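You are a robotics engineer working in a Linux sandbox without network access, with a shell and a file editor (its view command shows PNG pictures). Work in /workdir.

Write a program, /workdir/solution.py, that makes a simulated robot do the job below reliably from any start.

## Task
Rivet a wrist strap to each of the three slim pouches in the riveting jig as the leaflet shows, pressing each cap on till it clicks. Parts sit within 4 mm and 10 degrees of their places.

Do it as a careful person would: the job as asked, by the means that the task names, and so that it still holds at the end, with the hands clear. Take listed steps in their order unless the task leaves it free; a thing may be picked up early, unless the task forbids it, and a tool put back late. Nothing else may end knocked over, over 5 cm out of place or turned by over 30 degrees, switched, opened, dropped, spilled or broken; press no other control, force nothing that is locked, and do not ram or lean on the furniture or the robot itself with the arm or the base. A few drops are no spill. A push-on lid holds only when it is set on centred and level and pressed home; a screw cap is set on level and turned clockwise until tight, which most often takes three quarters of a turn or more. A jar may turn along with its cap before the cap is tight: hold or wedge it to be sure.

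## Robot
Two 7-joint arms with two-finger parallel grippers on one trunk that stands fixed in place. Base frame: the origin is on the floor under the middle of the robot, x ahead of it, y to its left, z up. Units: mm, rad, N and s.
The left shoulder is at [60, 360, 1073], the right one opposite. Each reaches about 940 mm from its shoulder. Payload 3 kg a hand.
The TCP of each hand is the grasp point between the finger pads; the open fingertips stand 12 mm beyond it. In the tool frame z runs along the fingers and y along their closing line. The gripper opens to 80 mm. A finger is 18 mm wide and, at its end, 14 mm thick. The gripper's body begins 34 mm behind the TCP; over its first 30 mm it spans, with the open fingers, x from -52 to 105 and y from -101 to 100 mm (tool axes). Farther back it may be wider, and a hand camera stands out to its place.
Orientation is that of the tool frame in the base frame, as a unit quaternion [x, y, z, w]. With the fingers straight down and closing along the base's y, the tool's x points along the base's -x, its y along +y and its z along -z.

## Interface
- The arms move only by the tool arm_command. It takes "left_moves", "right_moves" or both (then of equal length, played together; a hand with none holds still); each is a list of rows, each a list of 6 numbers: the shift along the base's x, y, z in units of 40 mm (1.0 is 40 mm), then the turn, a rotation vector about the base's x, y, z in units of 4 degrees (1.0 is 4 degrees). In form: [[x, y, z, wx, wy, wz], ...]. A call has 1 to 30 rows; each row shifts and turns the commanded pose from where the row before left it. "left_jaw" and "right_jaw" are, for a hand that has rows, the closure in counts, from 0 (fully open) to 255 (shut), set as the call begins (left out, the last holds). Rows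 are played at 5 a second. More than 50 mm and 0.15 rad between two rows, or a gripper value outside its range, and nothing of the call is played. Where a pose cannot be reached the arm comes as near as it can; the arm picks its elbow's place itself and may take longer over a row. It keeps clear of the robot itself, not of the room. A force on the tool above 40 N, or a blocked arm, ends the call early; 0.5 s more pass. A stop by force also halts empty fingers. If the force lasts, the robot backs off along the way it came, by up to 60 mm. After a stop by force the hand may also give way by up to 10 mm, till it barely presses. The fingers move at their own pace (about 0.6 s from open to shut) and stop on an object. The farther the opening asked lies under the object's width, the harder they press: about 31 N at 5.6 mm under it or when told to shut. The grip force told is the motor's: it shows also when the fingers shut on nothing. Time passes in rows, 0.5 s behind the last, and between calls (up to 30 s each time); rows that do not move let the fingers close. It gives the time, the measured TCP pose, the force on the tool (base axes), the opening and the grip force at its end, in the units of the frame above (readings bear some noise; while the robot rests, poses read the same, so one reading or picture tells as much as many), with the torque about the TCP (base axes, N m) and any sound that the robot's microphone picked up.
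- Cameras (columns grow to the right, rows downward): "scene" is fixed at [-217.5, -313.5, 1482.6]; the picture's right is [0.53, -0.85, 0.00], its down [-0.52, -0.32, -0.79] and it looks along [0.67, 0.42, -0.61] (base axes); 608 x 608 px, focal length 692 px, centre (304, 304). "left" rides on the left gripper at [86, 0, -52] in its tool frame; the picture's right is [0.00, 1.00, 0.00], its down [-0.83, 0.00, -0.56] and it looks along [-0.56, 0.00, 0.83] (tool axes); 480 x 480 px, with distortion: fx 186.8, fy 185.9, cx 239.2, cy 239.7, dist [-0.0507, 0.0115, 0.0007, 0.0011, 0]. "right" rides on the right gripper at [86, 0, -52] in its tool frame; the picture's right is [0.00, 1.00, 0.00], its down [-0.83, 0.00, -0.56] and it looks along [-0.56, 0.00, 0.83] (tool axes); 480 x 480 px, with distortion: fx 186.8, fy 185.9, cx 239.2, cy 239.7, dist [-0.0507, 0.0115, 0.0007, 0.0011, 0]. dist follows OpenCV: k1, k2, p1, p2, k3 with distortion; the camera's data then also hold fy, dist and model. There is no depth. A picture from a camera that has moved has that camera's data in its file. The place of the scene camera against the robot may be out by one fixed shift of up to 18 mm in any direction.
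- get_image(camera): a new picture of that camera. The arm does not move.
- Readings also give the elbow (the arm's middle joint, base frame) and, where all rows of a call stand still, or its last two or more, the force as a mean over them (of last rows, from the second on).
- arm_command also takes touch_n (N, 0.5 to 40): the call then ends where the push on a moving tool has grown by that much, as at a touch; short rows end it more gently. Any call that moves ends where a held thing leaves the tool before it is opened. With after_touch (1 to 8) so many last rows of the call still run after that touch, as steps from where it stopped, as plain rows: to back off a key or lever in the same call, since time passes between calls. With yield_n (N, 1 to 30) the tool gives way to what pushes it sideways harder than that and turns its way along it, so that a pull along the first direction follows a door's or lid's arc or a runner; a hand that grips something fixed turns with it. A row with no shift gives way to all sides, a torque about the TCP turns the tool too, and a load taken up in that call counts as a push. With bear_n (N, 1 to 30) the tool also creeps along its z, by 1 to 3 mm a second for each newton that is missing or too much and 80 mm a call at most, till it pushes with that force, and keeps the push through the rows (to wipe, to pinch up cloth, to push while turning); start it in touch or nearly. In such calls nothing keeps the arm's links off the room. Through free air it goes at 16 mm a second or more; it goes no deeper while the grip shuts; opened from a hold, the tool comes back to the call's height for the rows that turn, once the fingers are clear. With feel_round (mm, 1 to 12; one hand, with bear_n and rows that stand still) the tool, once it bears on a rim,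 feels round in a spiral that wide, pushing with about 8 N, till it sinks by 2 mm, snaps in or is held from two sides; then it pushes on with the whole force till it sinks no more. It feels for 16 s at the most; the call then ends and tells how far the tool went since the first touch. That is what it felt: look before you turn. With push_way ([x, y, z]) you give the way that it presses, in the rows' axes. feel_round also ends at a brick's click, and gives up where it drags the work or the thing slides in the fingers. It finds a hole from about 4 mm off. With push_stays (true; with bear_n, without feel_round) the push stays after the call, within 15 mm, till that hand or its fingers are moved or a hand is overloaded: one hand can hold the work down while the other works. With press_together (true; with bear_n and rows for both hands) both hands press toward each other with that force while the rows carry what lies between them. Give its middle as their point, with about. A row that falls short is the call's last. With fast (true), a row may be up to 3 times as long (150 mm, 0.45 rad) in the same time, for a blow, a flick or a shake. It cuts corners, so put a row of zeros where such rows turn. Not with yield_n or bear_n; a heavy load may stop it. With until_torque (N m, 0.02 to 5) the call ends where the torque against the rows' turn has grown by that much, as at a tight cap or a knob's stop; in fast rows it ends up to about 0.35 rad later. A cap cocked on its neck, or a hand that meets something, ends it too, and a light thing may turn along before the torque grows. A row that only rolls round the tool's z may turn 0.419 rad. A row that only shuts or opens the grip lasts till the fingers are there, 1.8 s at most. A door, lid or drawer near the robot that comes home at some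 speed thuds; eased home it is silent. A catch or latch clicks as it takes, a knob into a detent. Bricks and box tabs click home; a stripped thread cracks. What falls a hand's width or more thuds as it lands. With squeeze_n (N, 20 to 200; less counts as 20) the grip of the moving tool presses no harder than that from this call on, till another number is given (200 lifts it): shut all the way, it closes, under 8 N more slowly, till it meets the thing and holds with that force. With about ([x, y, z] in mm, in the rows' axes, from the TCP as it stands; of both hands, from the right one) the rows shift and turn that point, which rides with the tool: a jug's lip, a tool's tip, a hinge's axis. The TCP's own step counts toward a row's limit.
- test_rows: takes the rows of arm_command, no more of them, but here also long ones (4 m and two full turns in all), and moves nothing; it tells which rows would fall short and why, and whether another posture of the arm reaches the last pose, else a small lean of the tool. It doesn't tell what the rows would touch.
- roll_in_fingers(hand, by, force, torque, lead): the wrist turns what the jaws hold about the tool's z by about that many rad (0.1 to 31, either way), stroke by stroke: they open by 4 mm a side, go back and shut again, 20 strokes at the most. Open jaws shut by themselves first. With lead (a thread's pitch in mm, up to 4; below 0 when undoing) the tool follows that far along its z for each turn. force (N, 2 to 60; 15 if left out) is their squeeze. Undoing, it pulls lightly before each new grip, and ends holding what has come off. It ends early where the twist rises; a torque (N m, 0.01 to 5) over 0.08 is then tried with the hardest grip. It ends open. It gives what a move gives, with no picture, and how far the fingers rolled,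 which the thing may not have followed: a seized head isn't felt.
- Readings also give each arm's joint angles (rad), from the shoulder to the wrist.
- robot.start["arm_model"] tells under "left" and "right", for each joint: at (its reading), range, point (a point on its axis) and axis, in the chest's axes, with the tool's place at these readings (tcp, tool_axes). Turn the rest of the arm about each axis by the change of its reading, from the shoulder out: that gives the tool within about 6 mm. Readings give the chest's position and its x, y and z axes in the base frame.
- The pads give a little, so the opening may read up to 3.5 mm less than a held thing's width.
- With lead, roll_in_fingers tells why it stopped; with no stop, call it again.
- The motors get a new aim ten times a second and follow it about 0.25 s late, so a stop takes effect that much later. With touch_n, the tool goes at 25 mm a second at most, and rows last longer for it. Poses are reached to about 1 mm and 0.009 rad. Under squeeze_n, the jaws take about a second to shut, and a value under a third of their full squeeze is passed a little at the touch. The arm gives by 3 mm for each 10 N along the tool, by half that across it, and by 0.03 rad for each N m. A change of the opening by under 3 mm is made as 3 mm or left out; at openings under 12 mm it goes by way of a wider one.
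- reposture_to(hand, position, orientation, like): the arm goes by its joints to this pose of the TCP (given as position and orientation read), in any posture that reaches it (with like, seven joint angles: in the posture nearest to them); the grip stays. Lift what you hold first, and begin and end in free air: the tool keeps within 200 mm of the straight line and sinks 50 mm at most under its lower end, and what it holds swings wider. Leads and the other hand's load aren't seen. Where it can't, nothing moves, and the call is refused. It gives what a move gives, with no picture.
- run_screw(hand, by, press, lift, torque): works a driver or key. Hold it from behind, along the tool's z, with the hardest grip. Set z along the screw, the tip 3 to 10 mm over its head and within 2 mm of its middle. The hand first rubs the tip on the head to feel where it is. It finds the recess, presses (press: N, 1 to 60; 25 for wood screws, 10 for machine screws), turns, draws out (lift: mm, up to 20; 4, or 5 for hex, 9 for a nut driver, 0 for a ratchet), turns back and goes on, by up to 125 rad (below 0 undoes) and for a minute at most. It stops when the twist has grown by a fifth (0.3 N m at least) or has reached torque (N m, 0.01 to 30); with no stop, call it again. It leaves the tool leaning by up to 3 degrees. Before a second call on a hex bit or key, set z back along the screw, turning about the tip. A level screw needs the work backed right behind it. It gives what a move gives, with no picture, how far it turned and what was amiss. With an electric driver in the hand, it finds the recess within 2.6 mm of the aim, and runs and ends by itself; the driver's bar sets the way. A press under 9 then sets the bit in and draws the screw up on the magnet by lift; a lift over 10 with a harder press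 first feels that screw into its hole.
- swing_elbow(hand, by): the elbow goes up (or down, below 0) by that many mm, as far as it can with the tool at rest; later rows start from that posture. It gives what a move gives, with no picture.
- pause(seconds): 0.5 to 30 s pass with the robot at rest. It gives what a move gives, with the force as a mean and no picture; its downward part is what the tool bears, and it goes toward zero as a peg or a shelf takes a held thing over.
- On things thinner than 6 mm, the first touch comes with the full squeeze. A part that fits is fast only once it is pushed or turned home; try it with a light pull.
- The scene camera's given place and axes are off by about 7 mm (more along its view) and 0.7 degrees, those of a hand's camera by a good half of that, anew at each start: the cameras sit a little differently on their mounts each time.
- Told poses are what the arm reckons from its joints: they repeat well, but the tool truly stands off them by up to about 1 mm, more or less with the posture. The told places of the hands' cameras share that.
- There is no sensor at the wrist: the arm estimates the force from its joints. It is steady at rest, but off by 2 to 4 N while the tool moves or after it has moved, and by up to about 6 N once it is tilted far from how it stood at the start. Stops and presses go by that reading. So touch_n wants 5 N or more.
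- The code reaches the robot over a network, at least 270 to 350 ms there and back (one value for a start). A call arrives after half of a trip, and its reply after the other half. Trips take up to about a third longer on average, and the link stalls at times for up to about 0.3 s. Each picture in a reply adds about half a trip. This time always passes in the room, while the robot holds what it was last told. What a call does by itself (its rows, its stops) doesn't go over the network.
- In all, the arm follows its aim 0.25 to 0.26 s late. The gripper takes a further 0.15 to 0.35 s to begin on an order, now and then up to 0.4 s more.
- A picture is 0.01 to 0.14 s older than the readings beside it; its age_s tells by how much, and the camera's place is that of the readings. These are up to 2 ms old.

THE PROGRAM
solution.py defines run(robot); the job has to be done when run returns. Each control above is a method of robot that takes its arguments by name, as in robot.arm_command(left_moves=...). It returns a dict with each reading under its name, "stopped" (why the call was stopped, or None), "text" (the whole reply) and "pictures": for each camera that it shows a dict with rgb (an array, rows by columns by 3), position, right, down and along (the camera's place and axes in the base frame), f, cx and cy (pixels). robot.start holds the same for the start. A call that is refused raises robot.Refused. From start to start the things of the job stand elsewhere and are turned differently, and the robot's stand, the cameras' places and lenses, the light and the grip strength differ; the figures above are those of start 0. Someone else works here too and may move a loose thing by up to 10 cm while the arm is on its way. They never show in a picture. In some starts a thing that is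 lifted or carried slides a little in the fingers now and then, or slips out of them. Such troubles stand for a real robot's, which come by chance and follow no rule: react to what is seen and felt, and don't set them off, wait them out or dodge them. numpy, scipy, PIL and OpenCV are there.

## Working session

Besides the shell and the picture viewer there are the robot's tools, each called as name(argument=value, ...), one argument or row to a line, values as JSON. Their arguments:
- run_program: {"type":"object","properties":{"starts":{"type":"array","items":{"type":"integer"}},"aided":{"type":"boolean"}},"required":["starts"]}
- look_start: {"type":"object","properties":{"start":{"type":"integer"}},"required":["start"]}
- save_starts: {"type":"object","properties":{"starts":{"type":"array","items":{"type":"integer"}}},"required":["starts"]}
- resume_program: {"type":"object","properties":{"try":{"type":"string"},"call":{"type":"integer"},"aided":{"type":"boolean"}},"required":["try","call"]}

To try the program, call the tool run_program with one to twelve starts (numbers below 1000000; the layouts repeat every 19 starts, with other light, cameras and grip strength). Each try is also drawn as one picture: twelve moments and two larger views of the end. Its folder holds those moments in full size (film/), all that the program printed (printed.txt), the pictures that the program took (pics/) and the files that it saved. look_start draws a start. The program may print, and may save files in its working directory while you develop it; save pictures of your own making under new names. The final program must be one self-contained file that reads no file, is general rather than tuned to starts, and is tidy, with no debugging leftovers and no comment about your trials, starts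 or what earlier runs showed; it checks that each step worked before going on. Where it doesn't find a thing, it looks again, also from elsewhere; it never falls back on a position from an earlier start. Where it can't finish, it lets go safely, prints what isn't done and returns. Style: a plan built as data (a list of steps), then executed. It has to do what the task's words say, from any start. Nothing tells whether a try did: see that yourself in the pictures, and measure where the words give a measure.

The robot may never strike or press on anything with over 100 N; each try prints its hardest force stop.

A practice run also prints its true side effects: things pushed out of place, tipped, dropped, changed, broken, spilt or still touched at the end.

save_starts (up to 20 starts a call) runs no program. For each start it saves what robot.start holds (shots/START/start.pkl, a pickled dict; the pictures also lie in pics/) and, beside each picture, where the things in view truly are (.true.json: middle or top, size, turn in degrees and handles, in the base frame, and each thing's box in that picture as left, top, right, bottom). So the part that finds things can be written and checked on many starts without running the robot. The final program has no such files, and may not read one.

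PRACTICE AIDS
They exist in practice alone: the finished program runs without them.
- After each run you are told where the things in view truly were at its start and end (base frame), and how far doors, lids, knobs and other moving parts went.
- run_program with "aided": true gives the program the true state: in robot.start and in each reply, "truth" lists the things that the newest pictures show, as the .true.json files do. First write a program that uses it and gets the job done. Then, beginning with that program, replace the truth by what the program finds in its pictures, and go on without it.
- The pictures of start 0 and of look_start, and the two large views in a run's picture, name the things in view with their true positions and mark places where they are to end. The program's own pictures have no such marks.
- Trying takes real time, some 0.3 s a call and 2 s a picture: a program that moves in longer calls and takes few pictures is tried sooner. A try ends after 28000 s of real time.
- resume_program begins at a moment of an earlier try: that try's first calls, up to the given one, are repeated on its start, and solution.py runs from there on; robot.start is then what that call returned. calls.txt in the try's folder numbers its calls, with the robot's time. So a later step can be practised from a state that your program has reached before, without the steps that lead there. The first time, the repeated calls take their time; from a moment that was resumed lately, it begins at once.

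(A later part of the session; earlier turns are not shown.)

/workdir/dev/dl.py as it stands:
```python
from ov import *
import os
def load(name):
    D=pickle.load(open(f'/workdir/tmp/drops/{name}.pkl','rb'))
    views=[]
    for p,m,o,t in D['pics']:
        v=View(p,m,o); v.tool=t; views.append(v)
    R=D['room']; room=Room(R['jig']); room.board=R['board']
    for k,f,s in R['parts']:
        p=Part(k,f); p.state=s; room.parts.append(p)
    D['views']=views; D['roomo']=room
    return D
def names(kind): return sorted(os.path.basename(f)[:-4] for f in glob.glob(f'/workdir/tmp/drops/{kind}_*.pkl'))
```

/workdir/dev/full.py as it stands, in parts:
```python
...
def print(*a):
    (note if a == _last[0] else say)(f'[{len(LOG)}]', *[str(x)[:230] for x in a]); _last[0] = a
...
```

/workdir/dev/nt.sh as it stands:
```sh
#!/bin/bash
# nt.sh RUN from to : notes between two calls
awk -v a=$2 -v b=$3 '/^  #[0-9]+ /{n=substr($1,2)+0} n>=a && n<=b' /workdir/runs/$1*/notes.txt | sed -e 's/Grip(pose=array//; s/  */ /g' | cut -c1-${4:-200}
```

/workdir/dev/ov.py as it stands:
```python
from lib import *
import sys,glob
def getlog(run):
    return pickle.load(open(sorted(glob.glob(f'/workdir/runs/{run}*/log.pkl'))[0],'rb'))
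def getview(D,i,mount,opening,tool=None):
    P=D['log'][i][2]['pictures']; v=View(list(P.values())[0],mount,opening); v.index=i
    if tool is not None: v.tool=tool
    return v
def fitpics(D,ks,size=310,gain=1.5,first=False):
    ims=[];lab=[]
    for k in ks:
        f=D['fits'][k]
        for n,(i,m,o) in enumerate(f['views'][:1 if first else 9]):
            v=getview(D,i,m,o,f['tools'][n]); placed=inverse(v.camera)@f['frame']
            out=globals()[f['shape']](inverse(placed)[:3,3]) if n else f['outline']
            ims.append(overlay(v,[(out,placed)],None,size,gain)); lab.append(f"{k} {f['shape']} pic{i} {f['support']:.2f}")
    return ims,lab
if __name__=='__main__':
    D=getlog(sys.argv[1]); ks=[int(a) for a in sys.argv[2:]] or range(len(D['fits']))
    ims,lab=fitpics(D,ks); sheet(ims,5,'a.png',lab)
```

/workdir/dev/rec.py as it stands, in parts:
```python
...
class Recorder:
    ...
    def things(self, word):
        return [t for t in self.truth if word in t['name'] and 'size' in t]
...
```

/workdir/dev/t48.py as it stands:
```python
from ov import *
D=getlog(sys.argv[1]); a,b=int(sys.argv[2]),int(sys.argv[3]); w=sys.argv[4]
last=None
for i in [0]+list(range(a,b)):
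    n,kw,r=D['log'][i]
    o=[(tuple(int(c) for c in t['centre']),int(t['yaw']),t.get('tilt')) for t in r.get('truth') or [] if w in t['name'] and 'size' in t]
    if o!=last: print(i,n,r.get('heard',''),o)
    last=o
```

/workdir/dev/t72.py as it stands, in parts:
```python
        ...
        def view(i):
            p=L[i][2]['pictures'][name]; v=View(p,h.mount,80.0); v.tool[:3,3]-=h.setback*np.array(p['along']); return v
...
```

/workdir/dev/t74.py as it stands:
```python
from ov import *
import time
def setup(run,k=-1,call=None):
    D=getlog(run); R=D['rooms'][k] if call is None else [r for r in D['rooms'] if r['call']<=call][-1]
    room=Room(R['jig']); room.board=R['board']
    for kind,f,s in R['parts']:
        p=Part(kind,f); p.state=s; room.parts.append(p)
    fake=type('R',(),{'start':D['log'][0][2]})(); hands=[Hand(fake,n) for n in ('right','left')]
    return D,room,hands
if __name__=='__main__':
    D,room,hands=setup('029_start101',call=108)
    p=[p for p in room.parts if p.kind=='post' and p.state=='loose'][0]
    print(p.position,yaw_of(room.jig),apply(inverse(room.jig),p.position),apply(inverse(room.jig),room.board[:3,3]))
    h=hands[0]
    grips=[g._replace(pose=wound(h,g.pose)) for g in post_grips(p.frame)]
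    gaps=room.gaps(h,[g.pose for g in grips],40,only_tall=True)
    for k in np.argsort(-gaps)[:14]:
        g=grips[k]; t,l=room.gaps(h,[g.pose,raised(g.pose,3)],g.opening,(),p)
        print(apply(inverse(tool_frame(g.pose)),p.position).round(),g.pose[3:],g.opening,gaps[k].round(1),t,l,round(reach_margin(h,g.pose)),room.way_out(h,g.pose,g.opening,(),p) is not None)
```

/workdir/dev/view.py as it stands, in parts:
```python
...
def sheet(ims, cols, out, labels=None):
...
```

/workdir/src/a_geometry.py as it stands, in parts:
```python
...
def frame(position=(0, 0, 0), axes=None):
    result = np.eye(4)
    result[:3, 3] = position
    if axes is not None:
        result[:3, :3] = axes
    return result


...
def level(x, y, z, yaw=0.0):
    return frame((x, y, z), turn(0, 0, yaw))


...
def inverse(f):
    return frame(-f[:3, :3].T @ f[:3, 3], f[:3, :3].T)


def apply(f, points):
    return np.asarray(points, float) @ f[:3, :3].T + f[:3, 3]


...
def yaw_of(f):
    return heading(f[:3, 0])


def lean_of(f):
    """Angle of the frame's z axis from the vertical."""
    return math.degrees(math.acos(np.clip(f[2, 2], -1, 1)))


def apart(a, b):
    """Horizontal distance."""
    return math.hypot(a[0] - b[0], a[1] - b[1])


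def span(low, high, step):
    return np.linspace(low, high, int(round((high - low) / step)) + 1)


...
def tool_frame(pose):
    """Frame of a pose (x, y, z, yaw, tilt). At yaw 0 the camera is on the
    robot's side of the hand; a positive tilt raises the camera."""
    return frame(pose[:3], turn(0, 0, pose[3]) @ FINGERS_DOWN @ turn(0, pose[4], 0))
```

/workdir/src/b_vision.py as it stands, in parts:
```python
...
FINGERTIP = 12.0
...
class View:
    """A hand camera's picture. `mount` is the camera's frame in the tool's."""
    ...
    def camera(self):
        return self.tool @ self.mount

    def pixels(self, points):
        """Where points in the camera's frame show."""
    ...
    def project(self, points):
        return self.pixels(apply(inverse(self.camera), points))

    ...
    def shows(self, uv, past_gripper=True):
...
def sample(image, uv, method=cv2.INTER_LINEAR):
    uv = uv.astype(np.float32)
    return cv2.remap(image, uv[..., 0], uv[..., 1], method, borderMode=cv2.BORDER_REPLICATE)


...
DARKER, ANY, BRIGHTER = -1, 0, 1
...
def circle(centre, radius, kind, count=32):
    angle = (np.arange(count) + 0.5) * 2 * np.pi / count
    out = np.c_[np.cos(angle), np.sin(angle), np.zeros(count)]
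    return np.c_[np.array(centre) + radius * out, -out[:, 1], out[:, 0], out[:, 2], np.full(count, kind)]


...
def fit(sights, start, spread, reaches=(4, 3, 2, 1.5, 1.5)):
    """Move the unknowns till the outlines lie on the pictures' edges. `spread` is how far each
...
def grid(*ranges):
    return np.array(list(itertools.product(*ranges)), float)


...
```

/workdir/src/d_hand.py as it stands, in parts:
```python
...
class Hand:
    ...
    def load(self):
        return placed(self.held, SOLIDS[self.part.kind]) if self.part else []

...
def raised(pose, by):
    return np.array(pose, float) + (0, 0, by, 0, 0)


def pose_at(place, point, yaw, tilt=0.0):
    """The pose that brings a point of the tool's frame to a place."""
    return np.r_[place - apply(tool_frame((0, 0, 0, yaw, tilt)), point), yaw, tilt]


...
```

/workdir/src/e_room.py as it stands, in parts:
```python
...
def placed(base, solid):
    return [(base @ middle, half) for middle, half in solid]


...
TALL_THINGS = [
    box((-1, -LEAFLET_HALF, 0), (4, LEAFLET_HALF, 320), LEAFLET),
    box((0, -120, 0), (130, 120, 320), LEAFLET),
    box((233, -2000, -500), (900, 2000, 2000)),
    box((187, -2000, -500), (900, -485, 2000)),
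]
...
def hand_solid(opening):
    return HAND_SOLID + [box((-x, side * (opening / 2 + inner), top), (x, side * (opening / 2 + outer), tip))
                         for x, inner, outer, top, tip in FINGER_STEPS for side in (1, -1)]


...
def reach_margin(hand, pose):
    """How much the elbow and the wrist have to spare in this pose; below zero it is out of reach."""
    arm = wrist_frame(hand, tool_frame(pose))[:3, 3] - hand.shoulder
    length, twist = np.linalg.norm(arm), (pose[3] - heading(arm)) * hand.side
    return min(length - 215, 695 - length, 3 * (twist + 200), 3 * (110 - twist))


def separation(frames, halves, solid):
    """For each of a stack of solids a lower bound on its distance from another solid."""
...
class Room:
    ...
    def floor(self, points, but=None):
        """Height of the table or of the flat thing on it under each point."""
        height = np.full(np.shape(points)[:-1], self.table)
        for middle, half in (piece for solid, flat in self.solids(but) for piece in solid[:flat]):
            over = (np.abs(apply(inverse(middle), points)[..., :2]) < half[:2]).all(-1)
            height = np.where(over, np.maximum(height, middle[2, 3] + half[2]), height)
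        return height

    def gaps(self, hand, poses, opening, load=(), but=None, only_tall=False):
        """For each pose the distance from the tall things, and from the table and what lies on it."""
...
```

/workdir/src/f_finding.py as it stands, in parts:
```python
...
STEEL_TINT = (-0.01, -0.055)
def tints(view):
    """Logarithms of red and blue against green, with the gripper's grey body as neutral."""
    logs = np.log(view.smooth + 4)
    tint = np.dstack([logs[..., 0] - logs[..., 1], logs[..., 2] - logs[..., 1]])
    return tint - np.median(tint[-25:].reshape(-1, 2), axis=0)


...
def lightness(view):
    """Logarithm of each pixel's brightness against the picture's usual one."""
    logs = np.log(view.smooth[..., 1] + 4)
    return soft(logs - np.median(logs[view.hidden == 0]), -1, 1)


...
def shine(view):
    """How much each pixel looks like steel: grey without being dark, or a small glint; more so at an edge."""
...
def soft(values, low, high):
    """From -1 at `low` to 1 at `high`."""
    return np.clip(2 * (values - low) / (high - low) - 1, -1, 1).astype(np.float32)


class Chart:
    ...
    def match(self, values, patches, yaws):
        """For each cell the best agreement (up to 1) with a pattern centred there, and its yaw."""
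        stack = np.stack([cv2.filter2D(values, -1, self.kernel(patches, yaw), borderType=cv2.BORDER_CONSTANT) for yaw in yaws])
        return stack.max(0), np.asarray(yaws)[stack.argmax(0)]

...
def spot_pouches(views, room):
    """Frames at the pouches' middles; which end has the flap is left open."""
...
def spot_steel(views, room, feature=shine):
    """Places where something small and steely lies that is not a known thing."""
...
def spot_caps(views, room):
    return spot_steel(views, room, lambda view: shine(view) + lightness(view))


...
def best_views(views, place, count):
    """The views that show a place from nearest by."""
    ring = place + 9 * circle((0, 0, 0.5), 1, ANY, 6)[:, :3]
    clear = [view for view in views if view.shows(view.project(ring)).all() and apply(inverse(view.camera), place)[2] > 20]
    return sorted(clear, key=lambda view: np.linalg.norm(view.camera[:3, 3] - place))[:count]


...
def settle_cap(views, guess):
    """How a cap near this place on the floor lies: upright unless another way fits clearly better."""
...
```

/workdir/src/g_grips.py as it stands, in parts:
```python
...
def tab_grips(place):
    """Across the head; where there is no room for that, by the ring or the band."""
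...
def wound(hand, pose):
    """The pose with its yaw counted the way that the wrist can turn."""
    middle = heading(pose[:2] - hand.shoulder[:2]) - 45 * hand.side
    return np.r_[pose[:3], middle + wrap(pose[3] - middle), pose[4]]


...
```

```bash
cd /workdir/dev && cat > t75.py <<'EOF'
from t74 import *
D,room,hands=setup('029_start101',call=108); h=hands[0]
for spot in ((194,-242),(197,-234),(192,-244)):
    stem=apply(room.jig,(*spot,4))
    best=[]
    for along,aside in ((0,34),(-5,34),(-7,36),(5,36),(-7,30)):
        P=[wound(h,pose_at(stem,(along,aside,FINGERTIP+1),yaw,tilt)) for tilt in span(-30,4,2) for yaw in span(-60,20,2)]
        g=room.gaps(h,P,80,only_tall=True); k=g.argmax(); best.append((along,aside,P[k][3:].round().tolist(),g[k].round(1)))
    print(spot,best)
# which boxes limit
pose=wound(h,pose_at(apply(room.jig,(194,-242,4)),(-5,34,13),-20,-5))
S=placed(tool_frame(pose),hand_solid(80))
for i,(m,hf) in enumerate(S):
    print(i,[round(float(separation(m[None,None],hf[None],[t])[0]),1) for t in placed(room.jig,TALL_THINGS)[:3]],end='; ')
EOF
python t75.py
```

```text
(194, -242) [(0, 34, [-20.0, -8.0], np.float64(3.0)), (-5, 34, [-20.0, -4.0], np.float64(4.4)), (-7, 36, [-20.0, -2.0], np.float64(5.1)), (5, 36, [-18.0, -10.0], np.float64(0.9)), (-7, 30, [-20.0, -4.0], np.float64(3.8))]
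(197, -234) [(0, 34, [-20.0, -8.0], np.float64(-0.0)), (-5, 34, [-18.0, -6.0], np.float64(1.8)), (-7, 36, [-20.0, -4.0], np.float64(3.4)), (5, 36, [-18.0, -12.0], np.float64(0.1)), (-7, 30, [-16.0, -4.0], np.float64(-0.2))]
(192, -244) [(0, 34, [-20.0, -6.0], np.float64(3.3)), (-5, 34, [-20.0, -2.0], np.float64(4.5)), (-7, 36, [-20.0, -2.0], np.float64(6.1)), (5, 36, [-20.0, -10.0], np.float64(2.6)), (-7, 30, [-20.0, -2.0], np.float64(5.0))]
0 [3.9, 45.1, 5.2]; 1 [18.2, 108.1, 22.7]; 2 [51.1, 140.3, 5.5]; 3 [30.3, 114.1, 127.9]; 4 [40.2, 124.0, 78.8]; 5 [81.4, 167.8, 46.6]; 6 [6.7, 47.9, 22.9]; 7 [33.2, 117.2, 16.9]; 8 [9.5, 99.4, 29.6]; 9 [9.5, 99.4, 32.5]; 10 [20.0, 109.9, 16.9]; 11 [56.7, 97.6, 28.4]; 12 [96.2, 186.2, 60.6]; 13 [50.3, 90.4, 26.2]; 14 [101.9, 191.9, 63.1]; 15 [42.6, 81.4, 24.1]; 16 [104.2, 194.2, 65.1]; 
```

```bash
cd /workdir/dev && cat > t76.py <<'EOF'
from t74 import *
D,room,hands=setup('029_start108',call=222); h=hands[0]
p=[p for p in room.parts if p.kind=='tab' and p.state=='loose'][0]
print(apply(inverse(room.board),p.position),yaw_of(inverse(room.board)@p.frame))
for g in tab_grips(p.frame):
    g=g._replace(pose=wound(h,g.pose))
    t,l=room.gaps(h,[g.pose,raised(g.pose,3)],g.opening,(),p)
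    S=placed(tool_frame(raised(g.pose,3)),hand_solid(g.opening))
    worst=min((float(separation(m[None,None],hf[None],[t])[0]),i,k) for i,(m,hf) in enumerate(S) for k,t in enumerate(room.things(p)))
    print(apply(inverse(p.frame),g.pose[:3]).round(),g.pose[3].round(),g.opening,t.round(),l.round(1),round(reach_margin(h,g.pose)),np.round(worst,1),apply(inverse(room.board),room.things(p)[worst[2]][0][:3,3]).round())
EOF
python t76.py; ./nt.sh 029_start108 190 200 150; ./nt.sh 029_start106 198 206 150; grep -E "^(examined|grip|slide) tab" ../runs/029_start106/notes.txt | cut -c1-170
```

```text
[-27.06  36.51   9.  ] 7.640179278422176
[-1.  0. 13.] 8.0 31.8 [89. 90.] [-3.5 -3.5] 188 [-3.5 11.  16. ] [-66.  50.  10.]
[-1.  0. 13.] 188.0 31.8 [35. 36.] [-3.5 -3.5] 95 [-3.5 12.  16. ] [-66.  50.  10.]
[-1.  0. 13.] 8.0 27.3 [89. 90.] [-3.5 -3.5] 188 [-3.5 11.  16. ] [-66.  50.  10.]
[-1.  0. 13.] 188.0 27.3 [35. 36.] [-3.5 -3.5] 95 [-3.5 12.  16. ] [-66.  50.  10.]
[ 6.  0. 13.] 8.0 31.8 [83. 84.] [0.6 2.2] 195 [ 2.2 12.  20. ] [ 3. -0.  6.]
[ 6.  0. 13.] 188.0 31.8 [31. 31.] [0.6 2.2] 94 [ 2.2 11.  20. ] [ 3. -0.  6.]
[ 6.  0. 13.] 8.0 27.3 [83. 84.] [0.6 2.5] 195 [ 2.5 12.  20. ] [ 3. -0.  6.]
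[ 6.  0. 13.] 188.0 27.3 [31. 31.] [0.6 2.5] 94 [ 2.5 11.  20. ] [ 3. -0.  6.]
[-8.  0. 13.] 8.0 31.8 [96. 97.] [-8. -8.] 182 [-8. 11. 16.] [-66.  50.  10.]
[-8.  0. 13.] 188.0 31.8 [41. 42.] [-8. -8.] 95 [-8. 12. 16.] [-66.  50.  10.]
[-8.  0. 13.] 8.0 27.3 [96. 97.] [-10.2  -8.4] 182 [-8.4 11.  16. ] [-66.  50.  10.]
[-8.  0. 13.] 188.0 27.3 [41. 42.] [-10.2  -8.4] 95 [-8.4 12.  16. ] [-66.  50.  10.]
[-25.   0.  13.] 8.0 28 [111. 113.] [-11.4  -8.4] 166 [-8.4 11.  16. ] [-66.  50.  10.]
[-25.   0.  13.] 188.0 28 [57. 58.] [-11.4  -8.4] 97 [-8.4 12.  16. ] [-66.  50.  10.]
[-25.   0.  13.] 8.0 23.5 [111. 113.] [-11.4  -8.4] 166 [-8.4 11.  16. ] [-66.  50.  10.]
[-25.   0.  13.] 188.0 23.5 [57. 58.] [-11.4  -8.4] 97 [-8.4 12.  16. ] [-66.  50.  10.]
[-44.   0.  13.] 8.0 18.5 [130. 131.] [-11.4  -8.4] 148 [-8.4 11.  16. ] [-66.  50.  10.]
[-44.   0.  13.] 188.0 18.5 [75. 76.] [-11.4  -8.4] 98 [-8.4 12.  16. ] [-66.  50.  10.]
[-44.   0.  13.] 8.0 14.0 [130. 131.] [-10.9  -8.4] 148 [-8.4 11.  16. ] [-66.  50.  10.]
[-44.   0.  13.] 188.0 14.0 [75. 76.] [-10.9  -8.4] 98 [-8.4 12.  16. ] [-66.  50.  10.]
 #190 t=350.0 r [505.3, -239.7, 773.0] F [-1.3, 0.4, 0.6] w 30.7 {'touch_n': 8} 
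 #191 t=352.5 r [505.4, -239.7, 773.8] F [-0.5, 0.3, 1.2] w 20.7 {'right_jaw': 209} 
 #192 t=353.9 r [505.1, -239.9, 813.9] F [0.0, -0.8, -1.7] w 20.7 
 #193 t=355.6 r [496.0, -167.2, 813.9] F [0.2, -1.1, 0.7] w 14.0 stopped in row 4 (right hand): the held thing left the tool; the commanded pose is no
 #194 t=357.0 r [496.0, -167.1, 813.9] F [-0.8, -0.9, 0.8] w 14.0 
[195] lay a strap tab over the middle post: the tab slipped out of the fingers
== lay a strap tab over the middle post (call 195)
 #195 t=359.0 r [428.1, -107.5, 858.7] F [-0.8, 0.8, -0.3] w 79.9 {'right_jaw': 0} 
 #197 t=361.7 r [429.9, -225.9, 858.4] F [-1.6, 0.8, 0.0] w 79.9 {'right_jaw': 0} 
 #199 t=364.4 r [528.2, -227.2, 857.4] F [-0.8, -0.8, 0.5] w 79.9 {'right_jaw': 0} 
 #198 t=362.6 r [387.6, -205.9, 791.3] F [-0.2, -0.4, -0.4] w 31.0 {'right_jaw': 154} 
 fit85 lying_tab_shape pics [199] at [ 388.62 -204.83 760.64] yaw 5.6 lean 0.0 moved [-0. -0.08 0. ] support 0.75
 #200 t=365.1 r [388.9, -205.2, 773.1] F [-0.4, 0.1, 2.0] w 31.0 {'touch_n': 8} 
 #201 t=367.1 r [389.0, -205.3, 773.0] F [-0.2, 0.1, 2.3] w 21.0 {'right_jaw': 209} 
 #202 t=368.4 r [388.7, -205.6, 813.4] F [-2.1, 0.2, 0.3] w 12.1 stopped in row 3 (right hand): the held thing left the tool; the commanded pose is no
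 #203 t=369.8 r [388.7, -205.6, 813.2] F [-2.2, 0.2, 0.6] w 15.1 
[204] lay a strap tab over the middle post: the tab slipped out of the fingers
== lay a strap tab over the middle post (call 204)
 #204 t=371.7 r [320.2, -150.2, 857.6] F [-0.1, 0.0, 0.3] w 80.0 {'right_jaw': 0} 
 #206 t=374.5 r [496.5, -355.6, 929.4] F [-0.7, -0.2, 0.0] w 80.0 
grip tab [ 383.85 -154.98  760.64] right Grip(pose=array([ 382.85, -155.08,  773.24,    5.49,    0.  ]), opening=31.8, width=20.8, grade=0)
grip tab [ 388.63 -204.76  760.64] right Grip(pose=array([ 387.63, -204.85,  773.24,    5.49,    0.  ]), opening=31.8, width=20.8, grade=0)
examined tab [ 345.99 -208.81  761.45] -> [ 390.74 -205.17  759.42] 4 3 0.7888611980339931
grip tab [ 390.74 -205.17  759.42] right Grip(pose=array([ 389.74, -205.24,  772.02,    3.89,    0.  ]), opening=31.8, width=20.8, grade=0)
grip tab [ 393.41 -254.53  760.64] right Grip(pose=array([ 392.41, -254.62,  773.24,    5.49,    0.  ]), opening=31.8, width=20.8, grade=0)
```

```bash
cd /workdir/dev && cat > mkcaps2.py <<'EOF'
from ov import *
import re
out=[]
for d in sorted(glob.glob('/workdir/runs/028*')+glob.glob('/workdir/runs/029_start108')+glob.glob('/workdir/runs/03*')):
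    D=pickle.load(open(d+'/log.pkl','rb')); L=D['log']; last=None; n=0
    for l in open(d+'/notes.txt'):
        m=re.match(r'  fit(\d+) dome_shape',l)
        if m: last=int(m[1])
        m=re.match(r'examined cap \[(.*?)\] -> \[(.*?)\] (\S+) (\S+) (\S+)',l)
        if m and last is not None:
            f=D['fits'][last]; last=None
            guess=np.array(m[1].split(),float); pos=np.array(m[2].split(),float); sup=float(m[5])
            caps=[t for i,_,_ in f['views'] for t in L[i][2].get('truth') or [] if 'cap' in t['name'] and 'size' in t]
            t=min(caps,key=lambda t:apart(t['centre'],pos),default=None)
            true=t if t and apart(t['centre'],pos)<12 else None
            if any(apart(o['guess'],guess)<3 and o['run']==d[-12:] for o in out): continue
            R=[r for r in D['rooms'] if r['call']<=f['views'][0][0]][-1]
            out.append(dict(run=d[-12:],guess=guess,pos=pos,lean=int(m[4]),sup=sup,true=true,room=R,pics=[(list(L[i][2]['pictures'].values())[0],mt,o,tl) for (i,mt,o),tl in zip(f['views'],f['tools'])]))
pickle.dump(out,open('/workdir/tmp/caps2.pkl','wb'))
print(len(out),sum(o['true'] is not None for o in out))
sel=[o for o in out if o['sup']>0.5 and not o['true']]+[o for o in out if o['true']][:14]
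ims=[];lab=[]
for o in sel:
    for p,m,op,t in o['pics'][:2]:
        v=View(p,m,op); v.tool=t; u=v.project(o['pos']+(0,0,3)); r=22
        import view as V
        ims.append(V.grid(v.rgb,(int(u[0]-r),int(u[1]-r),int(u[0]+r),int(u[1]+r)),3,1.3,0,[])); lab.append(f"{out.index(o) if 0 else [k for k,q in enumerate(out) if q is o][0]} {'T' if o['true'] else 'F'} {o['sup']:.2f} {o['lean']}")
sheet(ims,10,'a.png',lab)
EOF
python mkcaps2.py
```

```text
50 8
```

View /workdir/tmp/a.png

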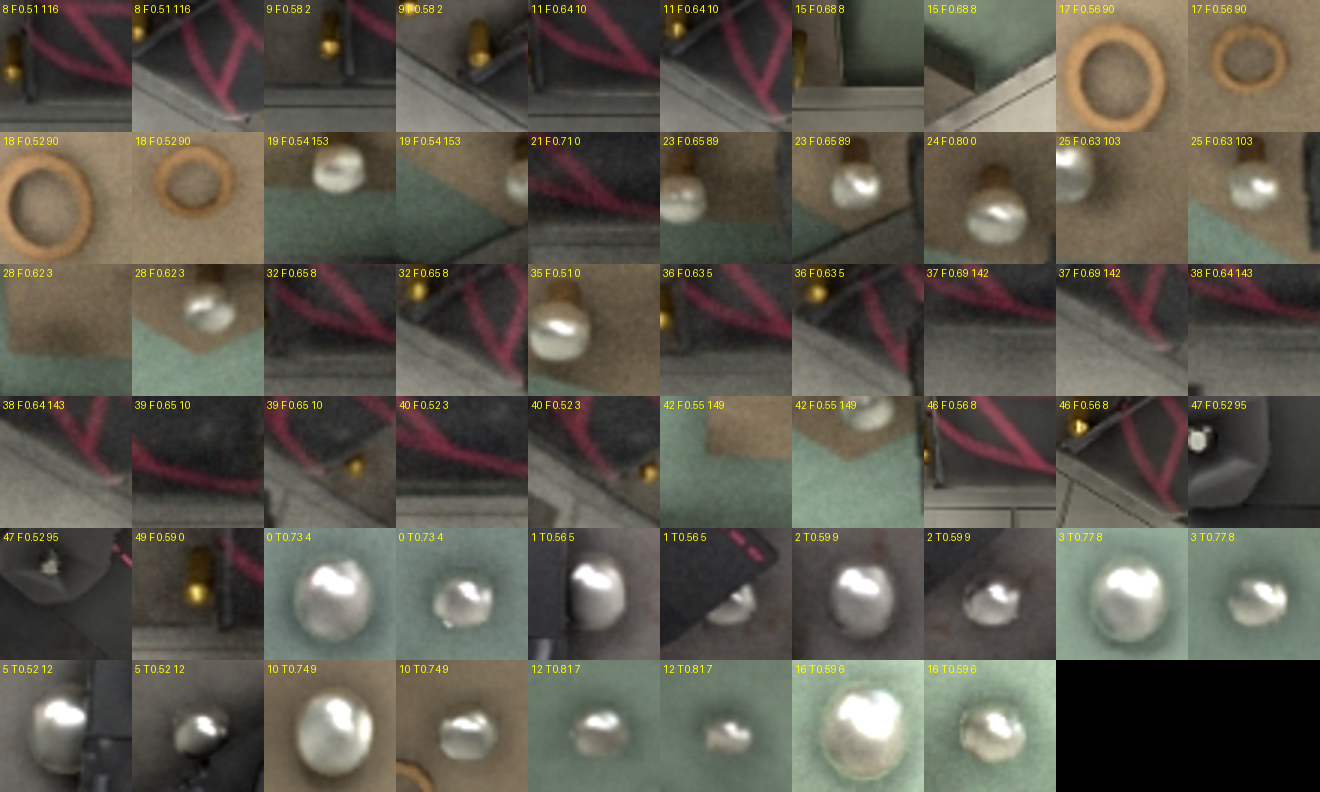

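```bash
cd /workdir/dev && cat > t77.py <<'EOF'
from dl import *
def feats(views,mid):
    r=[]
    for v in views:
        c=apply(inverse(v.camera),mid)
        def ring(rs): return v.pixels(c+np.vstack([circle((0,0,0),q,ANY,16)[:,:3] for q in rs]))[None]
        logs=np.log(v.smooth+4); ins=sample(logs,ring((1,2,3,4)))[0]; out=sample(logs,ring((10,12)))[0]
        t=sample(tints(v),ring((1,2,3,4)))[0]
        med=np.median(logs[...,1][v.hidden==0])
        r.append((np.median(ins.min(1))-np.median(out.min(1)),np.median(ins[:,1])-med,np.percentile(ins.min(1),90)-med,np.linalg.norm(np.median(t,0)-STEEL_TINT)))
    return np.array(r).T.round(2).tolist()
for k,o in enumerate(pickle.load(open('/workdir/tmp/caps2.pkl','rb'))):
    if o['sup']<0.48 and not o['true']: continue
    views=[]
    for p,m,op,t in o['pics']: v=View(p,m,op); v.tool=t; views.append(v)
    f=settle_cap(views,level(*o['guess']))
    print(k,'T' if o['true'] else 'F',round(f.support,2),*feats(views,apply(f.frame,(0,0,3.5))))
for n in names('cap'):
    D=load(n); t=sorted(D['truth'],key=lambda t:apart(t['centre'],D['at']))[0]; c=np.array(t['centre'],float)
    if t['tilt']<20: continue
    views=best_views(D['views'],c,3)
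    f=settle_cap(views,level(*c[:2],float(D['roomo'].floor(c))))
    print(n,t['tilt'],round(lean_of(f.frame)),(apply(f.frame,(0,0,3.6))-c).round(1),round(f.support,2),*feats(views,apply(f.frame,(0,0,3.5))))
EOF
python t77.py
```

```text
0 T 0.72 [0.2, 0.27, 0.27] [0.08, 0.11, 0.01] [0.68, 0.53, 0.43] [0.03, 0.01, 0.04]
1 T 0.53 [0.63, 0.17, 0.72] [0.26, -0.52, 0.26] [0.79, 0.02, 0.75] [0.03, 0.04, 0.05]
2 T 0.6 [0.53, 0.68, 0.67] [0.42, 0.17, 0.31] [1.02, 0.62, 0.81] [0.03, 0.04, 0.05]
3 T 0.74 [0.14, 0.27, 0.12] [0.07, 0.14, -0.04] [0.68, 0.57, 0.54] [0.03, 0.02, 0.03]
5 T 0.51 [0.38, 0.74, -0.28] [0.16, 0.12, -1.02] [1.03, 0.78, -0.06] [0.04, 0.04, 0.09]
8 F 0.5 [-0.03, -0.11, -0.07] [-0.87, -0.77, -0.93] [-0.82, -0.69, -0.83] [0.21, 0.25, 0.38]
9 F 0.59 [-0.17, -0.35, -0.05] [-0.48, -0.78, -0.53] [-0.49, -0.63, -0.55] [0.06, 0.08, 0.09]
10 T 0.7 [0.57, 0.42, 0.61] [0.28, 0.11, 0.41] [0.76, 0.65, 0.85] [0.02, 0.02, 0.05]
11 F 0.62 [-0.31, -0.12, -0.03] [-0.92, -0.77, -0.77] [-0.76, -0.58, -0.56] [0.12, 0.09, 0.23]
12 T 0.83 [0.19, 0.39, 0.49] [0.22, 0.38, 0.45] [0.71, 0.63, 0.66] [0.02, 0.02, 0.04]
15 F 0.68 [-0.59, -0.4] [-1.05, -0.48] [-1.03, -0.42] [0.13, 0.08]
16 T 0.61 [0.23, 0.17, 0.11] [0.26, 0.33, 0.18] [0.65, 0.75, 0.6] [0.06, 0.03, 0.04]
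17 F 0.57 [0.0, -0.14, -0.07] [-0.18, -0.26, -0.2] [-0.33, -0.41, -0.4] [0.17, 0.19, 0.22]
18 F 0.52 [0.05, -0.09, -0.09] [-0.08, -0.25, -0.22] [-0.25, -0.4, -0.41] [0.15, 0.19, 0.21]
19 F 0.51 [0.89, 0.02] [0.25, -0.26] [0.22, -0.45] [0.03, 0.19]
21 F 0.74 [-0.36] [-0.67] [-0.55] [0.77]
23 F 0.62 [-0.08, 0.82] [-0.7, 0.19] [-0.28, 0.5] [0.19, 0.03]
24 F 0.82 [0.4] [-0.13] [0.3] [0.16]
25 F 0.63 [-0.27, 0.64] [-0.46, 0.19] [-0.51, 0.41] [0.2, 0.02]
28 F 0.64 [-0.33, -0.32] [-0.58, -0.16] [-0.72, -0.16] [0.22, 0.14]
32 F 0.69 [-0.5, -0.2, -0.05] [-0.94, -0.82, -0.79] [-0.75, -0.68, -0.61] [0.15, 0.04, 0.27]
33 F 0.49 [-0.05, -0.36] [-0.19, -0.26] [-0.38, -0.44] [0.2, 0.16]
34 F 0.48 [0.61, -0.26, -0.66] [0.18, -0.58, -0.98] [0.62, -0.71, -1.12] [0.03, 0.21, 0.24]
35 F 0.51 [-0.18] [-0.64] [-0.46] [0.2]
36 F 0.62 [-0.43, -0.2, -0.06] [-0.9, -0.82, -0.81] [-0.79, -0.7, -0.45] [0.12, 0.05, 0.15]
37 F 0.66 [-0.37, -0.12, 0.04] [-0.85, -0.73, -0.82] [-0.71, -0.61, -0.81] [0.76, 0.52, 0.4]
38 F 0.67 [-0.37, -0.15, 0.02] [-0.87, -0.65, -0.72] [-0.71, -0.46, -0.62] [0.56, 0.42, 0.28]
39 F 0.55 [-0.34, -0.08, -0.32] [-1.07, -0.4, -0.96] [-1.0, -0.48, -0.87] [0.17, 0.11, 0.53]
40 F 0.54 [-0.32, -0.06, -0.35] [-1.03, -0.53, -0.85] [-0.87, -0.45, -0.58] [0.22, 0.23, 0.08]
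42 F 0.58 [-0.19, -0.36] [-0.39, -0.26] [-0.53, -0.43] [0.2, 0.17]
44 F 0.5 [-0.32, -0.26, -0.11] [-1.22, -0.28, -0.92] [-0.96, -0.35, -0.58] [0.1, 0.06, 0.16]
46 F 0.53 [-0.3, -0.08, -0.18] [-0.87, -0.77, -0.82] [-0.77, -0.71, -0.59] [0.09, 0.05, 0.28]
47 F 0.51 [-0.1, -0.03, 0.06] [-0.55, -0.8, -0.63] [-0.34, -0.54, -0.52] [0.09, 0.07, 0.11]
48 F 0.43 [-0.06, 0.27] [-0.51, -0.2] [-0.72, 0.09] [0.22, 0.18]
49 F 0.58 [-0.31] [-0.36] [-0.26] [0.57]
cap_83_764 23 11 [ 0.9  0.6 -3.7] 0.56 [1.5, 1.16, 1.48] [0.65, 0.5, 0.41] [0.86, 0.82, 0.64] [0.05, 0.04, 0.05]
cap_84_315 144 146 [ 0.2 -0.3  0.3] 0.74 [1.59, 1.57, 1.14] [0.87, 0.53, 0.34] [1.04, 0.6, 0.43] [0.06, 0.04, 0.04]
cap_90_873 87 90 [-2.5  2.2 -2.3] 0.55 [0.02, 0.22, -0.16] [0.13, 0.28, -0.48] [0.28, 0.7, -0.02] [0.05, 0.03, 0.08]
```

```bash
cd /workdir/dev && cat > t78.py <<'EOF'
from dl import *
import view as V
for n in names('cap'):
    D=load(n); t=sorted(D['truth'],key=lambda t:apart(t['centre'],D['at']))[0]; c=np.array(t['centre'],float)
    room=D['roomo']; room.parts=[p for p in room.parts if p.state!='held']
    S=spot_caps(D['views'][:4],room)
    print(n,t['tilt'],(c-room.jig[:3,3]).round(),[('*' if apart(f.frame[:3,3],c)<8 else '')+f'{f.support:.2f}' for f in S])
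D=load('cap_90_873'); c=np.array([419,-20,756.]); ims=[]
for v in D['views'][:6]:
    u=v.project(c); r=30
    if v.shows(u): ims.append(V.grid(v.rgb,(int(u[0]-r),int(u[1]-r),int(u[0]+r),int(u[1]+r)),4,1.3,0,[]))
sheet(ims,6,'a.png',[str(k) for k in range(len(ims))])
EOF
python t78.py
```

```text
cap_83_739 0 [-25. -48.  13.] ['*0.57', '0.33', '0.32', '0.31', '0.30', '0.30', '0.28', '0.25', '0.24', '0.21', '0.21', '0.20']
cap_83_764 23 [-32. -11.  28.] ['*0.79', '0.70', '0.56', '0.47', '0.38', '0.34', '0.33', '0.27', '0.27', '0.26', '0.25', '0.25']
cap_84_294 0 [  28. -247.   13.] ['*1.16', '0.63', '0.43', '0.41', '0.27', '0.25', '0.25', '0.21', '0.21']
cap_84_315 144 [ -31. -101.   29.] ['*0.78', '0.41', '0.37', '0.33', '0.28', '0.28', '0.28', '0.28', '0.25', '0.25', '0.23', '0.22']
cap_87_1612 0 [  30. -270.    4.] ['*1.20', '0.56', '0.26', '0.25', '0.22', '0.21']
cap_87_1636 0 [-40. -52.  14.] ['*0.47', '0.43', '0.27', '0.22', '0.22', '0.21', '0.21']
cap_89_1105 0 [-35. -20.  14.] ['0.33', '*0.32', '0.27', '0.26', '0.24', '0.23', '0.23', '0.22', '0.21', '0.21']
cap_89_1179 0 [  11. -238.   13.] ['*1.13', '0.35', '0.33', '0.28', '0.27', '0.26', '0.25', '0.25', '0.24', '0.20', '0.20']
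cap_90_873 87 [ -46. -135.   16.] ['0.38', '0.34', '0.32', '0.30', '0.30', '0.28', '*0.28', '0.26', '0.24', '0.23', '0.21', '0.21']
```

View /workdir/tmp/a.png

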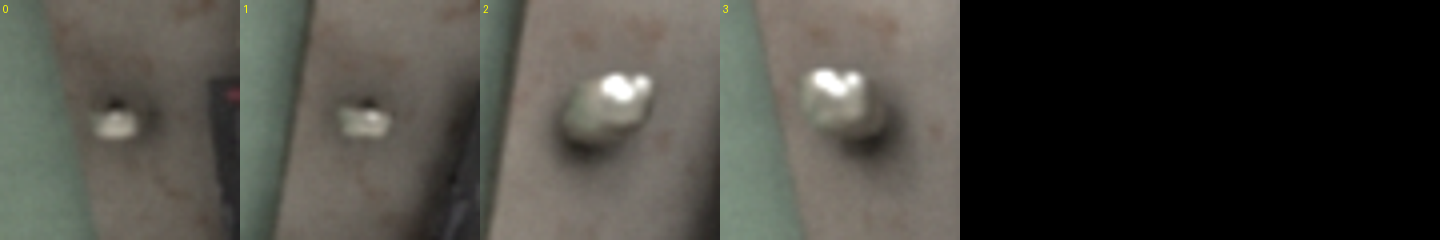

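```bash
cd /workdir/dev && cat > t79.py <<'EOF'
from dl import *
def gleam(view,lo=0.15,hi=0.55,d=5):
    white=cv2.GaussianBlur(view.rgb.min(-1),(0,0),1.0)
    glint=np.log(white+4)-np.log(np.maximum(cv2.medianBlur(white.astype(np.uint8),21),np.median(white[view.hidden==0]))+4.0)
    return soft(cv2.dilate(glint,np.ones((d,d),np.uint8)),lo,hi)
F={'old':lambda v:shine(v)+lightness(v),
 'g5':lambda v:gleam(v),'g9':lambda v:gleam(v,d=9),'g7+':lambda v:0.5*(shine(v)+lightness(v))+gleam(v,d=7),'g7s':lambda v:0.5*shine(v)+1.5*gleam(v,0.05,0.5,d=7)}
for n in names('cap'):
    D=load(n); t=sorted(D['truth'],key=lambda t:apart(t['centre'],D['at']))[0]; c=np.array(t['centre'],float)
    room=D['roomo']; room.parts=[p for p in room.parts if p.state!='held']
    row=[]
    for k,f in F.items():
        S=spot_steel(D['views'][:4],room,f)
        r=[i for i,s in enumerate(S) if apart(s.frame[:3,3],c)<8]
        o=[s.support for i,s in enumerate(S) if i not in r]
        row.append(f"{k}: #{r[0]} {S[r[0]].support:.2f}/{max(o,default=0):.2f} n{len(S)}" if r else f'{k}: none')
    print(n,' | '.join(row))
EOF
python t79.py
```

```text
cap_83_739 old: #0 0.57/0.33 n12 | g5: #0 0.75/0.27 n2 | g9: #0 0.86/0.38 n4 | g7+: #0 1.15/0.51 n5 | g7s: #0 1.51/0.63 n6
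cap_83_764 old: #0 0.79/0.70 n12 | g5: #0 0.63/0.60 n2 | g9: #1 0.74/0.91 n3 | g7+: #1 1.13/1.13 n3 | g7s: #1 1.36/1.59 n3
cap_84_294 old: #0 1.16/0.63 n9 | g5: #0 0.79/0.34 n2 | g9: #0 0.80/0.42 n2 | g7+: #0 1.40/0.26 n3 | g7s: #0 1.75/0.49 n7
cap_84_315 old: #0 0.78/0.41 n12 | g5: #0 0.63/0.00 n1 | g9: #0 0.51/0.00 n1 | g7+: #0 1.00/0.21 n2 | g7s: #0 1.12/0.22 n2
cap_87_1612 old: #0 1.20/0.56 n6 | g5: #0 0.74/0.00 n1 | g9: #0 0.84/0.00 n1 | g7+: #0 1.44/0.00 n1 | g7s: #0 1.80/0.36 n5
cap_87_1636 old: #0 0.47/0.43 n7 | g5: #0 0.49/0.23 n2 | g9: #0 0.70/0.24 n2 | g7+: #0 0.84/0.36 n3 | g7s: #0 1.22/0.40 n4
cap_89_1105 old: #1 0.32/0.33 n10 | g5: #1 0.27/0.29 n2 | g9: #0 0.45/0.31 n2 | g7+: #0 0.49/0.45 n2 | g7s: #0 0.80/0.53 n2
cap_89_1179 old: #0 1.13/0.35 n11 | g5: #0 0.76/0.59 n3 | g9: #0 0.87/0.72 n3 | g7+: #0 1.39/0.91 n4 | g7s: #0 1.72/1.20 n8
cap_90_873 old: #6 0.28/0.38 n12 | g5: #0 0.29/0.21 n2 | g9: #0 0.43/0.28 n2 | g7+: #0 0.47/0.34 n2 | g7s: #0 0.71/0.40 n5
```

```bash
cd /workdir/dev && ./nt.sh 025_start76 158 178 210 | grep -v '^ fit'; python t48.py 025_start76 165 182 pouch | cut -c1-220; echo; ./nt.sh 028_start92 266 280 190 | grep -v '^ fit'; grep -c . ../runs/026_start76/notes.txt; grep -E "^\[" ../runs/026_start76/notes.txt | head -5 | cut -c1-150
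```

```text
 #158 t=278.3 l [456.0, 474.3, 794.2] F [0.0, -0.1, -2.1] w 46.2 
 #159 t=281.1 l [488.3, 294.2, 793.4] F [-0.7, 1.1, 0.5] w 46.2 
 #160 t=282.7 l [493.0, 276.7, 793.4] F [-0.2, 0.0, 0.4] w 46.2 {'touch_n': 10} 
 #162 t=284.7 l [474.7, 275.0, 784.9] F [-0.3, 0.0, 0.7] w 46.2 
 #163 t=286.1 l [476.1, 275.1, 779.1] F [-1.4, -0.1, 0.3] w 46.2 
 #164 t=290.2 l [475.7, 275.1, 764.6] F [1.0, 0.0, 0.8] w 46.2 {'touch_n': 5} stopped in row 16 (left hand): the force on the tool changed by as much as was asked; the commanded pose now lies on the row's line,
height pouch 0.5 off [ 0.2 -0.35] left
 #165 t=292.1 l [475.7, 275.1, 764.6] F [1.5, -0.1, 0.1] w 70.1 {'left_jaw': 32} 
 #166 t=293.7 l [475.6, 275.6, 793.8] F [-0.2, -1.1, -1.0] w 70.1 
== lay a pouch over the right post (call 168)
grip pouch [415.95 791.55 740.17] left ([ 394.9 , 739.57, 755.17, -123.3 , 0. ]), opening=68, width=46.5, grade=0)
 #168 t=298.4 l [395.0, 738.9, 792.8] F [-1.3, -1.1, -0.3] w 67.2 {'left_jaw': 38} 
 #170 t=301.6 l [394.6, 740.4, 755.6] F [-1.0, -2.1, 0.9] w 67.2 {'touch_n': 8} 
 #171 t=304.1 l [394.6, 740.4, 755.6] F [-0.9, -1.7, 0.9] w 46.3 {'left_jaw': 255} 
 #172 t=306.5 l [394.6, 740.4, 795.8] F [-0.1, -0.3, -0.6] w 0.0 stopped in row 3 (left hand): the held thing left the tool; the commanded pose is now the measured one 
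 #173 t=307.9 l [394.6, 740.4, 795.8] F [-0.1, -0.2, -0.7] w 0.0 {'left_jaw': 255} 
[174] lay a pouch over the right post: the pouch slipped out of the fingers
== lay a pouch over the right post (call 174)
 #174 t=312.1 l [365.2, 793.1, 948.4] F [-0.7, -0.8, -0.3] w 79.9 {'left_jaw': 0} 
 #176 t=314.1 l [366.4, 673.3, 947.7] F [0.9, -0.4, 0.2] w 79.9 {'left_jaw': 0} 
 #178 t=316.2 l [467.2, 673.6, 946.8] F [-0.2, 0.4, -0.7] w 79.9 {'left_jaw': 0} 
0 start  [((453, 487, 751), -175, 0), ((522, 589, 751), 176, 0), ((391, 734, 751), 57, 0)]
165 arm_command  [((482, 370, 761), 180, 0), ((483, 275, 761), 180, 0), ((391, 734, 751), 57, 0)]
171 arm_command  [((482, 370, 761), 180, 0), ((483, 275, 761), 180, 0), ((390, 733, 751), 57, 0)]
172 arm_command  [((482, 370, 761), 180, 0), ((483, 275, 761), 180, 0), ((370, 714, 754), 66, 176)]
173 arm_command  [((482, 370, 761), 180, 0), ((483, 275, 761), 180, 0), ((368, 714, 751), 65, 180)]

 #267 t=479.5 l [493.9, 417.0, 838.6] F [0.4, 0.9, 1.2] w 30.1 {'left_jaw': 159} 
examined pouch [492.66 400.23 740.06] -> [431.65 389.44 739.6 ] 1 1 0.9431818181818181
grip pouch [587.24 709.02 740.06] left ([539.05, 680.34, 755.06, 19.49, 0. ]), opening=68, width=46.5, grade=1)
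 #269 t=483.7 l [539.0, 680.8, 791.7] F [0.2, 0.1, 1.1] w 68.2 {'left_jaw': 38} 
 #271 t=486.9 l [540.1, 680.1, 754.1] F [-0.5, 1.6, 1.4] w 68.2 {'touch_n': 8} 
 #272 t=489.3 l [540.1, 680.2, 754.4] F [-0.3, 1.7, 1.5] w 46.5 {'left_jaw': 128} 
 #273 t=490.8 l [539.9, 680.2, 794.8] F [1.0, 0.6, -0.2] w 46.5 
 #274 t=494.0 l [515.1, 685.6, 779.6] F [-0.8, 0.7, 2.0] w 38.8 stopped in row 10 (left hand): the held thing left the tool; the commanded pose is now the measured one 
 #275 t=495.4 l [515.1, 685.6, 779.7] F [-0.8, 0.7, 2.0] w 38.8 
[276] lay a pouch over the middle post: the pouch slipped out of the fingers
== lay a pouch over the middle post (call 276)
 #276 t=497.9 l [515.3, 686.4, 791.5] F [-1.6, 0.9, 0.3] w 79.8 {'left_jaw': 0} 
 #277 t=501.4 l [492.5, 737.6, 947.8] F [0.5, 1.1, 1.1] w 79.8 {'left_jaw': 0} 
 #279 t=503.4 l [490.5, 619.1, 947.7] F [-1.0, 1.7, 1.9] w 79.8 {'left_jaw': 0} grep: ../runs/026_start76/notes.txt: No such file or directory
grep: ../runs/026_start76/notes.txt: No such file or directory
```

```bash
cd /workdir/dev && python mkdrops.py 025_start76 | cut -c1-150; cat > t80.py <<'EOF'
from dl import *
import view as V
ims=[];lab=[]
for n,c in (('pouch_92_276',(527,649,768)),([n for n in names('pouch') if '_76_' in n][0],(368,714,751))):
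    D=load(n); c=np.array(c,float); room=D['roomo']; room.parts=[p for p in room.parts if p.state!='held']
    print(n,[(t['centre'],t['yaw'],t['tilt'],t['size']) for t in D['truth'] if apart(t['centre'],c)<20],[(f.frame[:3,3].round(),round(yaw_of(f.frame)),round(f.support,2)) for f in spot_pouches(D['views'][:4],room)])
    for k,v in enumerate(D['views'][:6]):
        u=v.project(c); r=int(187*95/np.linalg.norm(v.camera[:3,3]-c))
        ims.append(V.grid(v.rgb,(int(u[0]-r),int(u[1]-r),int(u[0]+r),int(u[1]+r)),250/(2*r),1.6,0,[])); lab.append(str(k))
sheet(ims,6,'a.png',lab)
EOF
python t80.py
```

```text
76 174 pouch [394.6 740.4 795.8] 6 [([368.0, 714.0, 751.0], 180), ([482.0, 370.0, 761.0], 0)]
pouch_92_276 [([527.0, 649.0, 768.0], 98.0, 90, [151.0, 56.0, 22.0])] [(array([493., 403., 740.]), -2, 0.8), (array([485., 315., 740.]), -6, 0.49), (array([538., 405., 740.]), 2, 0.48)]
pouch_76_174 [([368.0, 714.0, 751.0], 65.0, 180, [151.0, 56.0, 22.0])] [(array([367., 715., 740.]), 66, 0.83), (array([486., 362., 740.]), -2, 0.52), (array([387., 757., 740.]), 66, 0.48), (array([350., 672., 740.]), 66, 0.46)]
```

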